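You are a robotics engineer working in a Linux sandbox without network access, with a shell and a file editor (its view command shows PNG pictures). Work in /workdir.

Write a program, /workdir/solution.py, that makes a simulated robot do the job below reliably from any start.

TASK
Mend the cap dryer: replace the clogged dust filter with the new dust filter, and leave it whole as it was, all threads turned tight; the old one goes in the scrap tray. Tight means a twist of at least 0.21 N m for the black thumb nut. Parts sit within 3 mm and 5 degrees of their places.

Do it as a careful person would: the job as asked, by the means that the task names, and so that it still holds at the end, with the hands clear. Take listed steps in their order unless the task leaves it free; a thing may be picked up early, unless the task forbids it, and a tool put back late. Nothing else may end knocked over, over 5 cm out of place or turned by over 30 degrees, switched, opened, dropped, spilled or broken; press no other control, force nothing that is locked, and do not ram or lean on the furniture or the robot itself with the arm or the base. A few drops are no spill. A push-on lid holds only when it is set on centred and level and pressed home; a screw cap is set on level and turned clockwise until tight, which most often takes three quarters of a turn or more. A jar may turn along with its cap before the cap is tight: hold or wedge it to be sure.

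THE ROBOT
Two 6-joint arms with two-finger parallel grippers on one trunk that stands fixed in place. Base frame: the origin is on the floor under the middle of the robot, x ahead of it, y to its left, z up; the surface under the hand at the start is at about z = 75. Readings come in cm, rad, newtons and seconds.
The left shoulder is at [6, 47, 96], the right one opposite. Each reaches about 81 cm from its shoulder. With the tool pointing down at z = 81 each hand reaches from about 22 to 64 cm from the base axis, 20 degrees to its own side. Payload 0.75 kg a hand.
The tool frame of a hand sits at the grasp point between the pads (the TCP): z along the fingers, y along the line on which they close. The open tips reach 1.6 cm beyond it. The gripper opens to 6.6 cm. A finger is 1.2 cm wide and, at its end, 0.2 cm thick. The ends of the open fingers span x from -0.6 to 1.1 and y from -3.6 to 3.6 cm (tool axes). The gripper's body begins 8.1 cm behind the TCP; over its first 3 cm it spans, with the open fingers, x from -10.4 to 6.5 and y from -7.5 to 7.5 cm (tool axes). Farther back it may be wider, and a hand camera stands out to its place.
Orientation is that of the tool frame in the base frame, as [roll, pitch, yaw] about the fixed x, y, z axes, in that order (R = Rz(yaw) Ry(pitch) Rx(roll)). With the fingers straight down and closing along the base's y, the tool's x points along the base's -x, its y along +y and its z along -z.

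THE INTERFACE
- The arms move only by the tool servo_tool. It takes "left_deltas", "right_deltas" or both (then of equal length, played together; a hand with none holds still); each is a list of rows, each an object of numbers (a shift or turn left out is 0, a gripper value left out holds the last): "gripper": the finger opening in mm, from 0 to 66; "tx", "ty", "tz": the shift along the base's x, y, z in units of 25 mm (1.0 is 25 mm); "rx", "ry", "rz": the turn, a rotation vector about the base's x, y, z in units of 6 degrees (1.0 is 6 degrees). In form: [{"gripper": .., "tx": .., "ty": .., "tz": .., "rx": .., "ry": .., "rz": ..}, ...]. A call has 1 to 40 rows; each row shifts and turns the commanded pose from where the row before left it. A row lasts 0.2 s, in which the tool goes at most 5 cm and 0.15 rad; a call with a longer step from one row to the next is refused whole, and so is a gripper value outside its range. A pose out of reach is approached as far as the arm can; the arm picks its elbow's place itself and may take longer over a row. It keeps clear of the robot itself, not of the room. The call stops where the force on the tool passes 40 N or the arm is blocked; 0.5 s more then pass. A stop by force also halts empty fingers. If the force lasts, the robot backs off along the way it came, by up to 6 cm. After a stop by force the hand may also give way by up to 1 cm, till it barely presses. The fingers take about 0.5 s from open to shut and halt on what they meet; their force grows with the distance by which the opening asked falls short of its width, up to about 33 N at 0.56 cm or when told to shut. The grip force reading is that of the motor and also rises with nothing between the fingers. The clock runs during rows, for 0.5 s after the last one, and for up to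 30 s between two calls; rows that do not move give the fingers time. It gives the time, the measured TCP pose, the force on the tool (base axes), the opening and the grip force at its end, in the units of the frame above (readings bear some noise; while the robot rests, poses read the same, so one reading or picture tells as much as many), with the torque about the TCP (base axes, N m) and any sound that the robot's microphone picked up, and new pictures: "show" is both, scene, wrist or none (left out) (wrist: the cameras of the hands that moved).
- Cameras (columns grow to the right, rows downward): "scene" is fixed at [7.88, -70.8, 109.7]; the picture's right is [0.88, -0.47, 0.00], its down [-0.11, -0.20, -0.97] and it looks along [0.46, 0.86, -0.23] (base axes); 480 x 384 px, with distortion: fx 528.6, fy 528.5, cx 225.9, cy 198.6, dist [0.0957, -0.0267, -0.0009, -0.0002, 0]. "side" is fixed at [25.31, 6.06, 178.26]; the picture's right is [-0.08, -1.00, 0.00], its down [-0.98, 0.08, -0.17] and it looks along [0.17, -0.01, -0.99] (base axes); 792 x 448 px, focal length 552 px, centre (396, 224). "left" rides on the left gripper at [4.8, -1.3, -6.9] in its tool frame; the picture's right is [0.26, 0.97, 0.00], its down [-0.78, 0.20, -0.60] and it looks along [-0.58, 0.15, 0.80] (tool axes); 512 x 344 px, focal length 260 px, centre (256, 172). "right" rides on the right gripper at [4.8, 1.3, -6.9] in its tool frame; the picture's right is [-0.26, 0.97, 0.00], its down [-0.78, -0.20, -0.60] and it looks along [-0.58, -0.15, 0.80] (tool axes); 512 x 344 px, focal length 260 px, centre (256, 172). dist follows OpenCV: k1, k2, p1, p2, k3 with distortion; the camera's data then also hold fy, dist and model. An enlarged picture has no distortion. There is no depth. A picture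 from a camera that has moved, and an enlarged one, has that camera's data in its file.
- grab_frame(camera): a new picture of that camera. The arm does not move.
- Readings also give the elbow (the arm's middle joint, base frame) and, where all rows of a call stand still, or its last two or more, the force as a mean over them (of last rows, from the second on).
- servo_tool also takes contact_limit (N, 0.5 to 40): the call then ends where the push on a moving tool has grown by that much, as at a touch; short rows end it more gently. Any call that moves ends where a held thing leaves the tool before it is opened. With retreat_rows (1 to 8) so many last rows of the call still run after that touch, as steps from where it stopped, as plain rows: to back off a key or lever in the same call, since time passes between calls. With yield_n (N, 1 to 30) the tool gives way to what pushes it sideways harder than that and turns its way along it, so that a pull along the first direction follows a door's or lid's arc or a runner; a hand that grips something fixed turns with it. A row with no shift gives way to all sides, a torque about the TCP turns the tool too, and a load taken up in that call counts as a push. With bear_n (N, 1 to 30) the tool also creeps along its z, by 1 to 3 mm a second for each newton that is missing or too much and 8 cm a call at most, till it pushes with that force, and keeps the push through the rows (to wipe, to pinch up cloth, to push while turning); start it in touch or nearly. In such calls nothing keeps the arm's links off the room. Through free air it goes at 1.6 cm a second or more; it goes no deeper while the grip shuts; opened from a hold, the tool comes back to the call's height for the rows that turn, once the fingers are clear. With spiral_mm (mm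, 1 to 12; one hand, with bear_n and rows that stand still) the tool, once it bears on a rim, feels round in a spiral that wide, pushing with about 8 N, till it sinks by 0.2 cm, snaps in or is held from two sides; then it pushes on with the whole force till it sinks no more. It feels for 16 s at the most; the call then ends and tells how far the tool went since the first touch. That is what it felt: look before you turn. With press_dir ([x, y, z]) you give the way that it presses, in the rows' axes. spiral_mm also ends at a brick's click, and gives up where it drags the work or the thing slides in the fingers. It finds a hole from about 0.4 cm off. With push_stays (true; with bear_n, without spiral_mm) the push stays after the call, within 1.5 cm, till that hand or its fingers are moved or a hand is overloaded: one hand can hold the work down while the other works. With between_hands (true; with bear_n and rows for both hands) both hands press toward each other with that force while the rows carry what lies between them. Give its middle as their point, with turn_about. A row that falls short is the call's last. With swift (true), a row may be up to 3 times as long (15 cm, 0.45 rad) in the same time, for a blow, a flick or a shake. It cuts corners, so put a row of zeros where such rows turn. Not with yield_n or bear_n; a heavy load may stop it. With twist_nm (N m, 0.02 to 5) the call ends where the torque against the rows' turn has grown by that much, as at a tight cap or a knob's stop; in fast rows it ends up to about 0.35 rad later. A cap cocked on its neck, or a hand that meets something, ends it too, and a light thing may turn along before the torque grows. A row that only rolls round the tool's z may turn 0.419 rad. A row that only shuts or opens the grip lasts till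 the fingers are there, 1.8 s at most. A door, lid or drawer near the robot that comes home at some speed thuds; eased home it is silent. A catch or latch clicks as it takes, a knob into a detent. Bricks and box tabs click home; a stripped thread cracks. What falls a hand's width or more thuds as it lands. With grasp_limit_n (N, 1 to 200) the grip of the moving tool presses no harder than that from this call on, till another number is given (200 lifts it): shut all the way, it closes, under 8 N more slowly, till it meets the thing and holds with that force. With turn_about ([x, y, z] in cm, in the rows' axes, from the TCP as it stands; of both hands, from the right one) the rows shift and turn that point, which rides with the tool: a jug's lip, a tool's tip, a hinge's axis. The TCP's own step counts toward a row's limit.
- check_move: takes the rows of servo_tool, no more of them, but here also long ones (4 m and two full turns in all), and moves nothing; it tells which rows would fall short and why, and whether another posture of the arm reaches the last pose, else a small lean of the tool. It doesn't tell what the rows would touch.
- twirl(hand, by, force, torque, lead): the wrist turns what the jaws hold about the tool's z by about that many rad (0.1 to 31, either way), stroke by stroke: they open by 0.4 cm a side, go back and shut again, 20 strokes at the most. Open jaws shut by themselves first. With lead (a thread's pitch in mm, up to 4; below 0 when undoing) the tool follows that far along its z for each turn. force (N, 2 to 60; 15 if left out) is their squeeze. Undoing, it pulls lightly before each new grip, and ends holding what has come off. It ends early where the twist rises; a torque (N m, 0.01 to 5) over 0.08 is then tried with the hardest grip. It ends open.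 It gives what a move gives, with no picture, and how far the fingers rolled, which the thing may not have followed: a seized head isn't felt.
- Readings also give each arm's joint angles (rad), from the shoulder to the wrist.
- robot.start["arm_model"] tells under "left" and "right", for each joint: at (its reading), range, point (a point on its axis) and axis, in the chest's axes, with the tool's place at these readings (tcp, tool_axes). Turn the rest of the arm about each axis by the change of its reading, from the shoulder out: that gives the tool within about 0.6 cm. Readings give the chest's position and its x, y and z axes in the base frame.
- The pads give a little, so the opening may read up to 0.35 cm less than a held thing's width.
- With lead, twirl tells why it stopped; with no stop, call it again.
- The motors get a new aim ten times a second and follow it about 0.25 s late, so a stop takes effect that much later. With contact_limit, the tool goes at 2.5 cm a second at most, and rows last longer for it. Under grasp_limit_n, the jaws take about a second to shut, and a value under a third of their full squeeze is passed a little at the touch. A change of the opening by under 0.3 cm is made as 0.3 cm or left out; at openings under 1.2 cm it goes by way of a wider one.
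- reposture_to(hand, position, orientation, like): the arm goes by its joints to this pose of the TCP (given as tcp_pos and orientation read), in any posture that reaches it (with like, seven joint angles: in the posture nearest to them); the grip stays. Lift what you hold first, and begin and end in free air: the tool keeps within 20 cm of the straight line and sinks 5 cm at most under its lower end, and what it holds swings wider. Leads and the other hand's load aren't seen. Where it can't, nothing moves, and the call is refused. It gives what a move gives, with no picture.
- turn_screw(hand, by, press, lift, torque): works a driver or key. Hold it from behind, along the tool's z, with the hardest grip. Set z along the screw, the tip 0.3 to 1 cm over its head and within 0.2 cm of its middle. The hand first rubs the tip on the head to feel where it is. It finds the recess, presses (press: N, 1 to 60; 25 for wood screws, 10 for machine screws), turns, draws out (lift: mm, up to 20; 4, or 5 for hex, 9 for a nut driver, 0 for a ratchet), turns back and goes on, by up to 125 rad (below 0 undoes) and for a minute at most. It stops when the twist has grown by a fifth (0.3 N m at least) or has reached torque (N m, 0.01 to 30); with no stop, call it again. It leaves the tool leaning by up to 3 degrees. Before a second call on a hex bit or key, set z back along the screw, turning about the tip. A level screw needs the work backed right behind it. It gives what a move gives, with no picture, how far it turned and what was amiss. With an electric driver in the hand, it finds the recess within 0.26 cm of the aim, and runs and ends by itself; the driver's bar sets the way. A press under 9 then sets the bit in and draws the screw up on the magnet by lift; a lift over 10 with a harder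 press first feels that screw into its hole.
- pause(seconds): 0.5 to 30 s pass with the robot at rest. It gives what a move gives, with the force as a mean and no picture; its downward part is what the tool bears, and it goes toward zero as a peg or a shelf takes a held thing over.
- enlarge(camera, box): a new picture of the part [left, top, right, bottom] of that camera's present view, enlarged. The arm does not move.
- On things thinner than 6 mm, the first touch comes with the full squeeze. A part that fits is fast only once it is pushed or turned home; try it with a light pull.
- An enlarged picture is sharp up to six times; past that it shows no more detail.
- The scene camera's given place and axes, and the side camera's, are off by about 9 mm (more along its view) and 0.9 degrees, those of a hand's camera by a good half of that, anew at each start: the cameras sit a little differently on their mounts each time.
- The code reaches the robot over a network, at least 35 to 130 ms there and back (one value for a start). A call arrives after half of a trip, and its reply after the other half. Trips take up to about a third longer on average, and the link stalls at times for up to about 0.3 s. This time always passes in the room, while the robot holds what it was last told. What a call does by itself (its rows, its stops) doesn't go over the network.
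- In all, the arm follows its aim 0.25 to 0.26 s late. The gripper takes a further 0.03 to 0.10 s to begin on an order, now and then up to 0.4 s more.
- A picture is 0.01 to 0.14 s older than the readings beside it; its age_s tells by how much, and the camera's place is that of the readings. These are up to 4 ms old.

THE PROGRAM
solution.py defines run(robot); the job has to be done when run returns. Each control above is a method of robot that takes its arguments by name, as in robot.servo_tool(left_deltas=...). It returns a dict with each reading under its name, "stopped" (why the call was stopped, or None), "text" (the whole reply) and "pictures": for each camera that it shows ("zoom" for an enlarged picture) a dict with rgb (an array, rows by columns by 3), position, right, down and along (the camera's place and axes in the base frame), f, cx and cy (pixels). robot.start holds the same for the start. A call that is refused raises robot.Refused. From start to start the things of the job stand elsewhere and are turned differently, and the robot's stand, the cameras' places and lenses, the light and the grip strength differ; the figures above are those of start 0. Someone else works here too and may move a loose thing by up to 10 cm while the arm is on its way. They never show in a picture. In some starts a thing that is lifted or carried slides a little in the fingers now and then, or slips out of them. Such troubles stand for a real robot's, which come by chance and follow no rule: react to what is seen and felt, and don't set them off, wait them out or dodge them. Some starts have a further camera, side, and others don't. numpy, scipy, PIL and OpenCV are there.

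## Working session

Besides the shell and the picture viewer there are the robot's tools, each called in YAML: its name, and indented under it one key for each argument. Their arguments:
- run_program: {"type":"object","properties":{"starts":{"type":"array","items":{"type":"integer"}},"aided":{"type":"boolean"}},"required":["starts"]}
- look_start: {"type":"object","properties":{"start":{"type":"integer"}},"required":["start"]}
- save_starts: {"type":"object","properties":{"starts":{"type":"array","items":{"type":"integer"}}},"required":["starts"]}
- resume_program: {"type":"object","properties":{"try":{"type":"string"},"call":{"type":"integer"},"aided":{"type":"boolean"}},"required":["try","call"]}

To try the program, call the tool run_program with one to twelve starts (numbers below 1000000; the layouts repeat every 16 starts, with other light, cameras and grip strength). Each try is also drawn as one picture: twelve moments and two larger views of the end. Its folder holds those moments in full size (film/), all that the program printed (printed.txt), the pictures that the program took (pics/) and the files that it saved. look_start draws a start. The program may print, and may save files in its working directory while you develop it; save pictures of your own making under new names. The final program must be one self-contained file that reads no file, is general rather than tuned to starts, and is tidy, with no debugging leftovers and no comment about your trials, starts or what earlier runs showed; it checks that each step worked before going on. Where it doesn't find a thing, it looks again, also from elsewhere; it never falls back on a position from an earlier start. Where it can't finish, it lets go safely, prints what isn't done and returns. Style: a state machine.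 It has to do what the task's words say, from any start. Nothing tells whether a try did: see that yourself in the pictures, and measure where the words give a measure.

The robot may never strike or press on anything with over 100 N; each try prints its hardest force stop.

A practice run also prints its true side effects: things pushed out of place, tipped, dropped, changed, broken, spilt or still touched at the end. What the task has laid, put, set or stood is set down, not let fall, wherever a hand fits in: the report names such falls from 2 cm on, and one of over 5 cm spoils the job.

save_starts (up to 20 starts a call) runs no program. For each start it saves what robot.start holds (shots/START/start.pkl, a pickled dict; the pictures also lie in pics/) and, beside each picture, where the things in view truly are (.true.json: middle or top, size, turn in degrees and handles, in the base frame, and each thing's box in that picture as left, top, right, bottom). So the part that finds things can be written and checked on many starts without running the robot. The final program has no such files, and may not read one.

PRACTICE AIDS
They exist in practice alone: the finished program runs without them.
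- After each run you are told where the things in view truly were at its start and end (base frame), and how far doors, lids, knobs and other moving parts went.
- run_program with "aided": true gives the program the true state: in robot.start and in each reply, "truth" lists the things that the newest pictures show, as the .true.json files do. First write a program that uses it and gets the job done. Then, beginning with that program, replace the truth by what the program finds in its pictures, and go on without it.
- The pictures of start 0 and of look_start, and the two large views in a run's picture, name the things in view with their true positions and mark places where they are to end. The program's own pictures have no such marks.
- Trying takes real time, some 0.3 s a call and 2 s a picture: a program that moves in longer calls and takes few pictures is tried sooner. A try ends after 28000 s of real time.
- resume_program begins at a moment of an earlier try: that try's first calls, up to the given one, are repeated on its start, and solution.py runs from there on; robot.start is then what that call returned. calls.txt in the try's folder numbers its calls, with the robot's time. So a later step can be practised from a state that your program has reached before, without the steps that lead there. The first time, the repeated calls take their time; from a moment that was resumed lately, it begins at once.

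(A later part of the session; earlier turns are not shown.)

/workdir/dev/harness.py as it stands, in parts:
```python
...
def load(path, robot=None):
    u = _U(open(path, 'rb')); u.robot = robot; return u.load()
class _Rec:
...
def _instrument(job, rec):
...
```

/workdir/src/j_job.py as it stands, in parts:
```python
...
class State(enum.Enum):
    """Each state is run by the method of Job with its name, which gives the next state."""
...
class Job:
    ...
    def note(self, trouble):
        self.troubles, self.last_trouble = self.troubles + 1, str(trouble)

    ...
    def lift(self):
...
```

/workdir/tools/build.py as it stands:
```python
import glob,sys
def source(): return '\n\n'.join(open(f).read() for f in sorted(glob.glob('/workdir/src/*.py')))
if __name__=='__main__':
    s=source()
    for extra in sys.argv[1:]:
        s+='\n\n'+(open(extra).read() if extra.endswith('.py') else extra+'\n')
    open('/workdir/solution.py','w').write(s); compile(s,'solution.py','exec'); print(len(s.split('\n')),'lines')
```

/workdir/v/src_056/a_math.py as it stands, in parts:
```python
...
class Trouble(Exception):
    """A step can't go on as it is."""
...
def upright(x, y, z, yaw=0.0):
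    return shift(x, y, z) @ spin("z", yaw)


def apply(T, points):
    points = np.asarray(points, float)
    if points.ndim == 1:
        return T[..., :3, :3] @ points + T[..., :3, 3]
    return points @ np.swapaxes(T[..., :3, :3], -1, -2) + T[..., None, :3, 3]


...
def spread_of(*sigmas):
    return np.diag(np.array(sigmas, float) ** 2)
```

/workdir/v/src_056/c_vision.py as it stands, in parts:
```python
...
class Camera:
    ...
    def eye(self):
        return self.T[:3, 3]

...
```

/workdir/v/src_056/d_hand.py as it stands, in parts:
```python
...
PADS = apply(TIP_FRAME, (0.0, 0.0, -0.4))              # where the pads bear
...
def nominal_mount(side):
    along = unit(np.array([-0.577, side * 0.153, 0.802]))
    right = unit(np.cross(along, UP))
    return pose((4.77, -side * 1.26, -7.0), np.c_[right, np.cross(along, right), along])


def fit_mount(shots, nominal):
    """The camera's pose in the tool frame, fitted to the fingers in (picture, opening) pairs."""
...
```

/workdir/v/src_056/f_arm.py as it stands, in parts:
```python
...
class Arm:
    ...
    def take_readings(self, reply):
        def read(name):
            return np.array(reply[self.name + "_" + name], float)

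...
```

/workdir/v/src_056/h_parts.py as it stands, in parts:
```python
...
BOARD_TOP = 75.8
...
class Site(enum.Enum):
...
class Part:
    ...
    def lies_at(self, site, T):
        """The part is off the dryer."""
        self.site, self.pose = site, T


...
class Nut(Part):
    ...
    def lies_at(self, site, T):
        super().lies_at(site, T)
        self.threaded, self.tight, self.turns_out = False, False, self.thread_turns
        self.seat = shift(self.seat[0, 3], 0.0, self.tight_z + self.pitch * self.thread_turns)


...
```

```bash
cd /workdir; cp -r src v/src_058; cat > dev/r276.py <<'E'
import json
def _pic(n,side):
    f='/workdir/runs/057_start276/pics/%03d_%s'%(n,side); j=json.load(open(f+'.json')); j['rgb']=cv2.imread(f+'.png')[...,::-1].copy(); return j
def run(robot):
    out = sys.stdout; sys.stdout = open('log.txt', 'w', buffering=1); rec = _Rec(robot); rec.t0 = time.time(); rec.n = 604
    try:
        rec.start = pickle.load(open('/workdir/shots/276/start.pkl','rb'))
        job = Job(rec); b = job.bench; L, R = job.arms
        for a, (p, q) in ((L, (11, 13)), (R, (27, 30))):
            f = fit_mount([(_pic(p, a.name), 3.0), (_pic(q, a.name), 6.6)], nominal_mount(a.side)); a.mount, a.calibrated = f.T, True; print('mount', f.share)
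            a.take_readings(rec.pause(seconds=0.5)); a.travel = np.zeros(6)
        job.belief.dryer = upright(34.0, 10.9, BOARD_TOP, np.radians(-103)); job.belief.P[12:, 12:] = spread_of(0.3, 0.3, 0.1, 0.02)
        b.board, b.tray = upright(36.6, 12.7, BOARD_TOP), upright(46.5, -11.9, BOARD_TOP)
        def put(p, x, y, a): p.lies_at(Site.BOARD, upright(x, y, BOARD_TOP, np.radians(a)))
        put(b.hood, 48.9, 8.3, 103.1); put(b.cage, 44.7, 35.2, -151); put(b.nuts[0], 34.8, 26.5, 0); put(b.nuts[1], 23.2, 20.2, 0)
        b.clogged.site, b.clogged.pose = Site.TRAY, upright(47.1, -11.5, 76.2); b.fresh.site = Site.DRYER
        job.steps = [(b.hood, Site.DRYER)]; job.arm = job.taker = L; job.site = Site.DRYER
        H = np.eye(4); H[:3, :3] = Rotation.from_matrix([[-0.25, -0.95, 0.18], [-0.97, 0.26, 0], [-0.05, -0.17, -0.98]]).as_matrix(); H[:3, 3] = (-1.70, 0.03, 12.15)
        job.hold = H; print('opening', L.opening, 'pads', apply(inv(H), PADS))
        flush = _instrument(job, rec)
        L.pull = lambda *a: True; L.go = lambda *a: None
        try: job.state = job.lift()
        except Trouble as e: print('!!! lift', e); job.note(e); job.state = State.RECOVER
        del L.pull, L.go
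        print('after lift', job.state, 'pads', apply(inv(job.hold), PADS))
        real, blind = Job.inspect_hold, []
        def inspect(j):
            if j.state is State.LIFT and not blind: blind.append(0)
            if blind and blind[0] < 3:
                blind[0] += 1; j.misses += 1; raise Trouble('forced miss')
            return real(j)
        Job.inspect_hold = inspect
        job.run(); flush()
    except Exception: traceback.print_exc(file=sys.stdout)
    sys.stdout = out
    print('\n'.join(l[:170] for l in open('log.txt').read().split('\n')[:130]))
E
python3 tools/build.py dev/harness.py dev/r276.py
```

```text
2482 lines
```

resume_program:
  try: "057_start276"
  call: 604
  aided: false

```text
start 276: the program ran to its end; ended at 1104 s after 2 calls; force stops 0; side effects: dryer hood is still touched; picture: runs/059_start276/film.png
truly, at the start (base frame, cm): dryer base middle [34.0, 10.4, 81.5], turned -103.0 degrees; dust filter middle [29.4, 32.5, 77.0], turned 156.0 degrees; air hood middle [34.0, 10.4, 88.0], turned -103.0 degrees; dome cage middle [34.0, 10.4, 93.1], turned -103.0 degrees; black thumb nut middle [35.9, 18.4, 82.5], turned -103.0 degrees; black thumb nut middle [32.2, 2.4, 82.5], turned -103.0 degrees; dryer scrap top [46.4, -11.9, 76.2], turned -90.0 degrees; scrap tray middle [46.4, -11.9, 77.0], turned -90.0 degrees; cap dryer board middle [36.6, 12.7, 75.4], turned -90.0 degrees; box lid middle [51.3, 60.8, 85.0], turned -88.0 degrees; baseball cap middle [54.4, 60.5, 82.4], its own corners [[41.5, 68.4, 78.8], [41.5, 54.1, 77.7], [62.3, 53.0, 81.0], [62.0, 66.6, 83.2]], 71% lying open; cap brush middle [45.9, -32.8, 76.6], turned -62.0 degrees; baseball cap middle [52.2, 61.4, 79.9], its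 own corners [[37.3, 68.0, 76.5], [38.3, 53.0, 76.3], [59.3, 53.8, 76.5], [65.0, 70.7, 81.2]], 68% lying open; storage box middle [51.3, 60.8, 80.0], turned -88.0 degrees; baseball cap middle [51.9, 61.4, 79.6], its own corners [[38.3, 68.6, 75.6], [38.9, 53.2, 75.6], [59.7, 55.3, 76.4], [59.8, 68.9, 76.6]], 70% lying open; cap dryer leaflet middle [70.8, 7.0, 88.3], turned -91.0 degrees
truly, at the end (base frame, cm): dryer base middle [34.0, 10.9, 81.5], turned -103.0 degrees; dust filter middle [34.0, 11.0, 82.5], turned -126.0 degrees; charcoal filter middle [34.0, 11.0, 84.8], turned -115.0 degrees; filter guard middle [34.0, 11.0, 86.6], turned -103.0 degrees; air hood middle [48.3, 8.3, 83.0], turned 105.0 degrees; dome cage middle [44.7, 35.2, 79.7], turned -151.0 degrees; black thumb nut middle [34.8, 26.5, 76.5], turned -133.0 degrees; black thumb nut middle [23.2, 20.2, 76.5], turned 3.0 degrees; clogged dust filter middle [47.1, -11.5, 77.4], turned 163.0 degrees; dryer scrap top [46.5, -11.9, 76.2], turned -90.0 degrees; cap dryer board middle [36.6, 12.6, 75.4], turned -90.0 degrees; cap dryer leaflet middle [70.8, 7.0, 88.3], turned -91.0 degrees; scrap tray middle [46.5, -11.9, 77.0], turned -90.0 degrees; lint roller roll middle [47.2, -50.7, 77.6], turned to 0.0 degrees (shut 0.0, open 360.0); cap brush middle [45.9, -32.8, 76.6], turned -62.0 degrees; lint roller middle [46.5, -55.8, 77.6], turned 82.0 degrees
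truly, parts that move: lint roller roll turns from 0 (shut) to 360 (open) degrees: 0 at the start, 0 to 0 on the way, 0 at the end
mount 0.5
mount 0.5048076923076923
opening 3.33 pads [ 0.07  0.05 11.22]
Traceback (most recent call last):
  File "solution.py", line 2467, in run
    try: job.state = job.lift()
                     ~~~~~~~~^^
  File "solution.py", line 2414, in g
    flush(); dump(j, 's%04d.pkl' % rec.n) if not os.path.exists('s%04d.pkl' % rec.n) else None
             ~~~~^^^^^^^^^^^^^^^^^^^^^^^^
  File "solution.py", line 2295, in dump
    with open(path, 'wb') as f: _P(f).dump(o)
                                ~~~~~~~~~~^^^
AttributeError: Can't get local object 'run.<locals>.<lambda>'
```

```bash
cd /workdir; sed -i 's/(L, (11, 13)), (R, (27, 30))/(L, (8, 11)), (R, (24, 27))/; s/L.pull = lambda \*a: True; L.go = lambda \*a: None/L.pull = L.go = slice/' dev/r276.py; python3 tools/build.py dev/harness.py dev/r276.py
```

```text
2482 lines
```

resume_program:
  try: "057_start276"
  call: 604
  aided: false

```text
start 276: the program ran to its end; ended at 1259 s after 113 calls; force stops 0; side effects: none; picture: runs/060_start276/film.png
truly, at the start (base frame, cm): dryer base middle [34.0, 10.4, 81.5], turned -103.0 degrees; dust filter middle [29.4, 32.5, 77.0], turned 156.0 degrees; air hood middle [34.0, 10.4, 88.0], turned -103.0 degrees; dome cage middle [34.0, 10.4, 93.1], turned -103.0 degrees; black thumb nut middle [35.9, 18.4, 82.5], turned -103.0 degrees; black thumb nut middle [32.2, 2.4, 82.5], turned -103.0 degrees; dryer scrap top [46.4, -11.9, 76.2], turned -90.0 degrees; scrap tray middle [46.4, -11.9, 77.0], turned -90.0 degrees; cap dryer board middle [36.6, 12.7, 75.4], turned -90.0 degrees; box lid middle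 [51.3, 60.8, 85.0], turned -88.0 degrees; baseball cap middle [54.4, 60.5, 82.4], its own corners [[41.5, 68.4, 78.8], [41.5, 54.1, 77.7], [62.3, 53.0, 81.0], [62.0, 66.6, 83.2]], 71% lying open; cap brush middle [45.9, -32.8, 76.6], turned -62.0 degrees; baseball cap middle [52.2, 61.4, 79.9], its own corners [[37.3, 68.0, 76.5], [38.3, 53.0, 76.3], [59.3, 53.8, 76.5], [65.0, 70.7, 81.2]], 68% lying open; storage box middle [51.3, 60.8, 80.0], turned -88.0 degrees; baseball cap middle [51.9, 61.4, 79.6], its own corners [[38.3, 68.6, 75.6], [38.9, 53.2, 75.6], [59.7, 55.3, 76.4], [59.8, 68.9, 76.6]], 70% lying open; cap dryer leaflet middle [70.8, 7.0, 88.3], turned -91.0 degrees
truly, at the end (base frame, cm): dryer base middle [34.0, 10.9, 81.5], turned -103.0 degrees; dust filter middle [34.0, 11.0, 82.5], turned -126.0 degrees; charcoal filter middle [34.0, 11.0, 84.8], turned -115.0 degrees; filter guard middle [34.0, 11.0, 86.6], turned -103.0 degrees; air hood middle [34.1, 10.9, 88.0], turned -103.0 degrees; dome cage middle [44.7, 35.2, 79.7], turned -151.0 degrees; black thumb nut middle [34.8, 26.5, 76.5], turned -133.0 degrees; black thumb nut middle [23.2, 20.2, 76.5], turned 3.0 degrees; clogged dust filter middle [47.1, -11.5, 77.4], turned 163.0 degrees; dryer scrap top [46.5, -11.9, 76.2], turned -90.0 degrees; box lid middle [51.3, 60.8, 85.0], turned -88.0 degrees; lint roller roll middle [47.2, -50.7, 77.6], turned to 0.0 degrees (shut 0.0, open 360.0); cap brush middle [45.9, -32.8, 76.6], turned -62.0 degrees; lint roller middle [46.5, -55.8, 77.6], turned 82.0 degrees; baseball cap middle [54.4, 60.5, 82.4], its own corners [[41.5, 68.4, 78.8], [41.5, 54.1, 77.7], [62.3, 53.0, 81.0], [62.0, 66.6, 83.2]], 71% lying open; baseball cap middle [52.2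, 61.4, 79.9], its own corners [[37.3, 68.0, 76.5], [38.3, 53.0, 76.3], [59.3, 53.8, 76.5], [65.0, 70.7, 81.2]], 68% lying open
truly, parts that move: lint roller roll turns from 0 (shut) to 360 (open) degrees: 0 at the start, 0 to 0 on the way, 0 at the end
 681 sight ok 0.90/52 tool rel [-0.04 -0.05  0.04] [ 0.  -0.2 -0.2] dryer [34.02 10.8  75.8 ] -103.4 off [-0.7 -0.1  0.1  1.6  0.4  1. ]
    681 find_loose 0.79/129 [ 0.1   0.01 -0.01] [-0.  -0.2  1. ] at [44.84 35.1  75.79] tilt 0.2 0.3s
    681 <genexpr> 0.27/20 [-0.54  0.02 -0.2 ] [-1.2 -3.   0.3] at [33.49 10.82 81.1 ] tilt 3.3 0.2s
    681 <genexpr> 0.29/24 [-0.7   0.3  -0.45] [-3.6 -5.6 -2.4] at [33.33 11.1  82.35] tilt 6.7 0.2s
    681 find_loose 0.89/155 [ 0.27 -0.13 -0.02] [ 0.1 -0.4 -0.5] at [29.1  33.62 75.78] tilt 0.4 1.8s
681 t=1209 real=78 CHOOSE air hood 
681 t=1209 real=78 LOOK_ROUND air hood 
681 t=1209 real=78 PLAN air hood 
681 t=1209 real=79 APPROACH air hood left -> DRYER lean 10
    684 find_loose 0.89/165 [-0.11  0.09  0.06] [ 0.3 -0.  -0.2] at [28.99 33.71 75.86] tilt 0.3 0.7s
    687 find_loose 0.91/175 [ 0.03 -0.03  0.07] [ 0.3 -0.1 -0.2] at [29.02 33.68 75.87] tilt 0.3 0.6s
687 t=1220 real=85 GRASP air hood 
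    691 find_loose 0.91/179 [-0.04 -0.07  0.04] [ 0.2 -0.   0. ] at [28.97 33.62 75.84] tilt 0.2 0.3s
693 t=1226 real=88 LIFT air hood 
    697 inspect_hold 0.91/182 [ 0.01  0.05 -0.01] [ 0.1 -0.1 -0. ] at [29.07 33.5  78.66] tilt 0.6 0.2s
697 t=1229 real=91 CARRY air hood 
697 t=1229 real=91 PEEK air hood 
    702 inspect_hold 0.91/182 [-0.01  0.   -0.02] [0.  0.1 0.1] at [34.08 10.74 88.8 ] tilt 0.2 0.3s
    702 sight ok 1.00/45 tool rel [ 0.06 -0.08 -0.08] [-0.2  0.   0.2] dryer [34.04 10.8  75.8 ] -103.3 off [-0.6  0.   0.   1.7  0.4  1.3]
702 t=1237 real=97 SEAT air hood 
    707 inspect_hold 0.86/172 [ 0.   -0.01  0.01] [-0. -0.  0.] at [33.96 10.87 83.85] tilt 0.3 0.2s
    707 sight ok 0.93/52 tool rel [ 0.05  0.03 -0.03] [-0.   0.1 -0.1] dryer [34.04 10.81 75.8 ] -103.3 off [-0.6  0.2 -0.2  1.7  0.6  1.2]
    steer [-0.01  0.04 -0.32] [-0.1 -0.2  0.2] -> [-0.01  0.04 -0.32] [-0.1 -0.2  0.2] 0
    bear 3.0 None t: 1246.3
    bear 3.0 None t: 1248.5
    bear 3.0 None t: 1250.6
    pressed [ 0.09 -0.16 -2.06] [-0.3 -0.4  0.4] part in dryer [0.13 0.13 5.45] F [-0.1 -0.2  5.2] 6.5s
711 t=1251 real=108 RELEASE air hood 
    716 sight ok 0.85/93 tool rel [ 0.01 -0.02  0.01] [ 0.   0.1 -0. ] dryer [34.05 10.81 75.81] -103.3 off [-0.5  0.2 -0.2  1.6  0.6  1.2]
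    716 <genexpr> 0.87/167 [ 0.07 -0.04 -0.05] [ 0.3 -0.   0.1] at [34.12 10.77 81.26] tilt 0.3 0.2s
716 t=1255 real=111 CHOOSE air hood 
716 t=1255 real=111 FINISH  
The new dust filter is in, the dryer is whole with both nuts tight, and the old filter is in the tray.
```

```bash
cd /workdir; grep -v "^    bear" runs/060_start276/log.txt | cut -c1-150 | head -70; python3 tools/build.py; python3 tools/lint.py 2>&1 | tail -5; cp solution.py v/solution_061_pure.py; diff v/solution_056_pure.py solution.py
```

```text
mount 0.9855769230769231
mount 0.9326923076923077
opening 3.33 pads [ 0.07  0.05 11.22]
606 t=1104 real=2 LIFT air hood 
    608 inspect_hold 0.41/81 [ 0.16 -0.29 -1.09] [-1.5 -0.   0.1] at [48.83  7.99 77.41] tilt 1.5 0.3s
    608 inspect_hold 0.95/183 [-0.01  0.01 -1.35] [-0.5 -0.4  0.2] at [48.66  8.29 76.46] tilt 2.2 0.3s
after lift State.SET_DOWN pads [-0.02 -0.08 13.26]
608 t=1105 real=4 SET_DOWN air hood 
    610 inspect_hold 0.93/181 [ 0.   -0.   -0.02] [ 0. -0.  0.] at [48.66  8.28 76.49] tilt 2.2 0.2s
    pressed [ 0.14 -0.38 -1.2 ] [-0.6 -0.7 -0.6] part in dryer [-0.3  15.87  0.3 ] F [ 1.4 -1.8  5.1] 4.4s
613 t=1112 real=10 RELEASE air hood 
    618 find_loose 0.94/179 [-0.06  0.46  0.15] [ 1.4 -1.9 -0.7] at [49.47  8.09 75.95] tilt 2.3 0.5s
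618 t=1118 real=13 CHOOSE air hood 
618 t=1118 real=13 LOOK_ROUND air hood 
618 t=1118 real=13 PLAN air hood 
618 t=1118 real=14 APPROACH air hood left -> DRYER lean 10
    621 find_loose 0.93/173 [-0.02 -0.04  0.15] [ 1.2 -1.8  0.1] at [49.46  8.05 75.95] tilt 2.2 0.7s
    624 find_loose 0.96/186 [-0.1  -0.1   0.15] [ 1.3 -1.8 -0.3] at [49.35  7.94 75.95] tilt 2.2 0.5s
624 t=1124 real=19 GRASP air hood 
    630 find_loose 0.93/185 [-0.11 -0.12  0.15] [ 1.2 -1.8 -0.3] at [49.25  7.83 75.95] tilt 2.2 0.5s
632 t=1133 real=23 LIFT air hood 
634 t=1135 real=25 RECOVER air hood !!!!!! forced miss
634 t=1135 real=25 BACK_OFF air hood 
635 t=1137 real=25 RECOVER air hood !!!!!! forced miss
635 t=1137 real=25 BACK_OFF air hood 
636 t=1138 real=26 RECOVER air hood !!!!!! forced miss
636 t=1138 real=26 PUT_ASIDE air hood 
    pressed [ 0.07  0.02 -0.61] [-0.  -0.2  0.2] part in dryer [-21.18  -9.87   0.15] F [ 2.3 -1.9  4.9] 6.5s
    pressed [-0.    0.01 -0.  ] [ 0.1  0.1 -0. ] part in dryer [-21.2   -9.89   0.15] F [-0.7  0.2  4.7] 2.2s
    pressed [-0.01  0.01 -0.01] [0. 0. 0.] part in dryer [-21.21  -9.91   0.14] F [-0.3 -1.1  5.4] 2.2s
653 t=1173 real=49 RECOVER air hood !!!!!! forced miss
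655 t=1176 real=50 SEARCH air hood 
    658 sight ok 0.89/50 tool rel [ 0.11 -0.43 -0.03] [-0.6 -0.5  2.8] dryer [34.   10.84 75.8 ] -103.4 off [-0.6  0.1  0.   1.5  0.4  1.2]
    658 find_loose 0.82/97 [ 0.04 -0.11  0.03] [-0.4  0.9 -1.1] at [44.74 35.09 75.83] tilt 1.0 0.3s
    658 <genexpr> 0.36/16 [ 0.13 -0.26  0.22] [ 1.2  0.1 -1. ] at [34.14 10.58 81.52] tilt 1.2 0.4s
    658 <genexpr> 0.32/14 [-0.03  0.17 -0.12] [-1.   0.2  0.7] at [33.97 11.02 82.68] tilt 1.0 0.3s
    658 find_loose 0.94/173 [-0.33 -0.03 -0.04] [ 0.2 -0.2  2.8] at [28.79 33.77 75.76] tilt 0.3 2.8s
658 t=1178 real=57 CHOOSE air hood 
658 t=1178 real=57 LOOK_ROUND air hood 
658 t=1178 real=57 PLAN air hood 
658 t=1178 real=58 APPROACH air hood left -> DRYER lean 10
    661 find_loose 0.91/169 [-0.03  0.11  0.02] [ 0.4 -0.  -0.1] at [28.76 33.88 75.82] tilt 0.4 0.7s
    664 find_loose 0.88/172 [-0.01 -0.01  0.04] [ 0.4 -0.  -0.1] at [28.76 33.87 75.84] tilt 0.4 0.5s
664 t=1190 real=63 GRASP air hood 
    669 find_loose 0.86/170 [-0.06 -0.06  0.01] [0.4 0.1 0. ] at [28.7  33.81 75.81] tilt 0.4 0.4s
671 t=1198 real=67 LIFT air hood 
    675 inspect_hold 0.92/184 [-0.02  0.04  0.01] [ 0.1 -0.1 -0. ] at [28.83 33.79 78.36] tilt 0.3 0.3s
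675 t=1201 real=70 CARRY air hood 
675 t=1201 real=70 PEEK air hood 
    ! call 676 stopped in row 5 (left hand): the held thing left the tool; the commanded pose is now the measured one []
676 t=1204 real=72 RECOVER air hood !!!!!! stopped in row 5 (left hand): the held thing left the tool; the commanded pose is now the measured one
678 t=1207 real=73 SEARCH air hood 
    681 sight ok 0.90/52 tool rel [-0.04 -0.05  0.04] [ 0.  -0.2 -0.2] dryer [34.02 10.8  75.8 ] -103.4 off [-0.7 -0.1  0.1  1.6  0.4  1. ]
    681 find_loose 0.79/129 [ 0.1   0.01 -0.01] [-0.  -0.2  1. ] at [44.84 35.1  75.79] tilt 0.2 0.3s
    681 <genexpr> 0.27/20 [-0.54  0.02 -0.2 ] [-1.2 -3.   0.3] at [33.49 10.82 81.1 ] tilt 3.3 0.2s
    681 <genexpr> 0.29/24 [-0.7   0.3  -0.45] [-3.6 -5.6 -2.4] at [33.33 11.1  82.35] tilt 6.7 0.2s
    681 find_loose 0.89/155 [ 0.27 -0.13 -0.02] [ 0.1 -0.4 -0.5] at [29.1  33.62 75.78] tilt 0.4 1.8s
681 t=1209 real=78 CHOOSE air hood 
681 t=1209 real=78 LOOK_ROUND air hood 
681 t=1209 real=78 PLAN air hood 
681 t=1209 real=79 APPROACH air hood left -> DRYER lean 10
    684 find_loose 0.89/165 [-0.11  0.09  0.06] [ 0.3 -0.  -0.2] at [28.99 33.71 75.86] tilt 0.3 0.7s
    687 find_loose 0.91/175 [ 0.03 -0.03  0.07] [ 0.3 -0.1 -0.2] at [29.02 33.68 75.87] tilt 0.3 0.6s
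687 t=1220 real=85 GRASP air hood 
    691 find_loose 0.91/179 [-0.04 -0.07  0.04] [ 0.2 -0.   0. ] at [28.97 33.62 75.84] tilt 0.2 0.3s
693 t=1226 real=88 LIFT air hood 
    697 inspect_hold 0.91/182 [ 0.01  0.05 -0.01] [ 0.1 -0.1 -0. ] at [29.07 33.5  78.66] tilt 0.6 0.2s
697 t=1229 real=91 CARRY air hood 
697 t=1229 real=91 PEEK air hood 
    702 inspect_hold 0.91/182 [-0.01  0.   -0.02] [0.  0.1 0.1] at [34.08 10.74 88.8 ] tilt 0.2 0.3s
2280 lines
Traceback (most recent call last):
  File "/workdir/tools/lint.py", line 12, in <module>
    states=[x.lower() for x in re.findall(r'[A-Z_]+',s[s.index('(SURVEY'):s.index('= range(24)')])]
                                                                          ~~~~~~~^^^^^^^^^^^^^^^
ValueError: substring not found
1486c1486
<      SEAT, RELEASE, SCREW, HAUL_BACK, TIGHTEN, RECOVER, BACK_OFF, SEARCH, GIVE_UP, FINISH, END) = range(24)
---
>      SEAT, RELEASE, SCREW, HAUL_BACK, TIGHTEN, RECOVER, BACK_OFF, PUT_ASIDE, SEARCH, GIVE_UP, FINISH, END) = range(25)
1521a1522
>         self.misses = 0   # looks in a row that haven't shown the held part
1697c1698
<         """Look at how the part sits in the fingers, and give the view."""
---
>         """Look at how the part sits in the fingers, where it may have slid or swung, and give the view."""
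1698a1700
>         self.misses += 1
1703a1706,1708
>         slid = [(shift(z=-drop) @ held, 0.75) for drop in np.arange(0.7, part.top - part.grip, 0.7)]
>         swung = [(arm.T @ shift(*PADS) @ spin("y", angle) @ shift(*-PADS) @ self.hold, 0.6)
>                  for angle in (0.15, -0.15, 0.3, -0.3, 0.5, -0.5)]
1705,1708c1710,1712
<         for angle in (0.15, -0.15, 0.3, -0.3, 0.5, -0.5):
<             if best.share < 0.6:
<                 swung = arm.T @ shift(*PADS) @ spin("y", angle) @ shift(*-PADS) @ self.hold
<                 best = max(best, locate(view, part.solids, swung, spread, radius=0.8)[0], key=lambda fit: fit.merit)
---
>         for guess, enough in slid + swung:
>             if best.share < enough:
>                 best = max(best, locate(view, part.solids, guess, spread, radius=0.8)[0], key=lambda fit: fit.merit)
1711c1715
<         self.hold = inv(arm.T) @ best.T
---
>         self.hold, self.misses = inv(arm.T) @ best.T, 0
1832a1837,1841
>         if site is Site.BOARD and apply(inv(self.hold), PADS)[2] > part.grip + 0.9:   # put it back, to grip it anew
>             self.note("the %s has slid in the fingers" % part.name)
>             self.site, self.target = site, levelled(part.pose)
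>             bench.bad_spots.append(self.target)
>             return State.SET_DOWN
2182,2183c2191,2192
<             if abs(arm.opening - part.width) < 0.45:
<                 return State.BACK_OFF
---
>             if arm.opening > part.width - 0.7:
>                 return State.PUT_ASIDE if self.misses > 2 else State.BACK_OFF
2184a2194
>         self.misses = 0
2202a2213,2229
>     def lower_over_board(self):
>         self.site, self.taker = Site.BOARD, self.arm
>         self.carry()
>         self.arm.descend(shift(z=0.8) @ self.target @ inv(self.hold))
> 
>     def sink_to_rest(self):
>         for _ in range(3):
>             self.arm.press_down(2.0)
>         self.part.site, self.part.pose = Site.ASTRAY, self.arm.T @ self.hold
> 
>     def put_aside(self):
>         """Set a part that doesn't show in the fingers on the board by feel, to be found and gripped anew."""
>         self.lower_over_board()
>         self.sink_to_rest()
>         self.let_go()
>         return State.RECOVER
> 
2230,2232c2257
<                 self.site, self.taker = Site.BOARD, self.arm
<                 self.carry()
<                 self.arm.descend(shift(z=0.8) @ self.target @ inv(self.hold))
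---
>                 self.lower_over_board()
2237,2239c2262
<                 for _ in range(3):
<                     self.arm.press_down(2.0)
<                 self.part.site, self.part.pose = Site.ASTRAY, self.arm.T @ self.hold
---
>                 self.sink_to_rest()
```

```bash
cd /workdir; sed -i 's/range(24)/range(25)/' tools/lint.py; python3 tools/lint.py; cmp solution.py v/solution_061_pure.py && echo pure; grep -cE "open\(|pickle|imread|imwrite|truth" solution.py
```

```text
lines 2279 long []
unused []
local unused hides {'grow', 'eye'}
undefined set()
['print("Stopped, because %s. Not done: %s." % (self.last_trouble, "; ".join(left)))', 'print("The new dust filter is in, the dryer is whole with both nuts tight, and the old filter is in the tray.")']
pure
0
```

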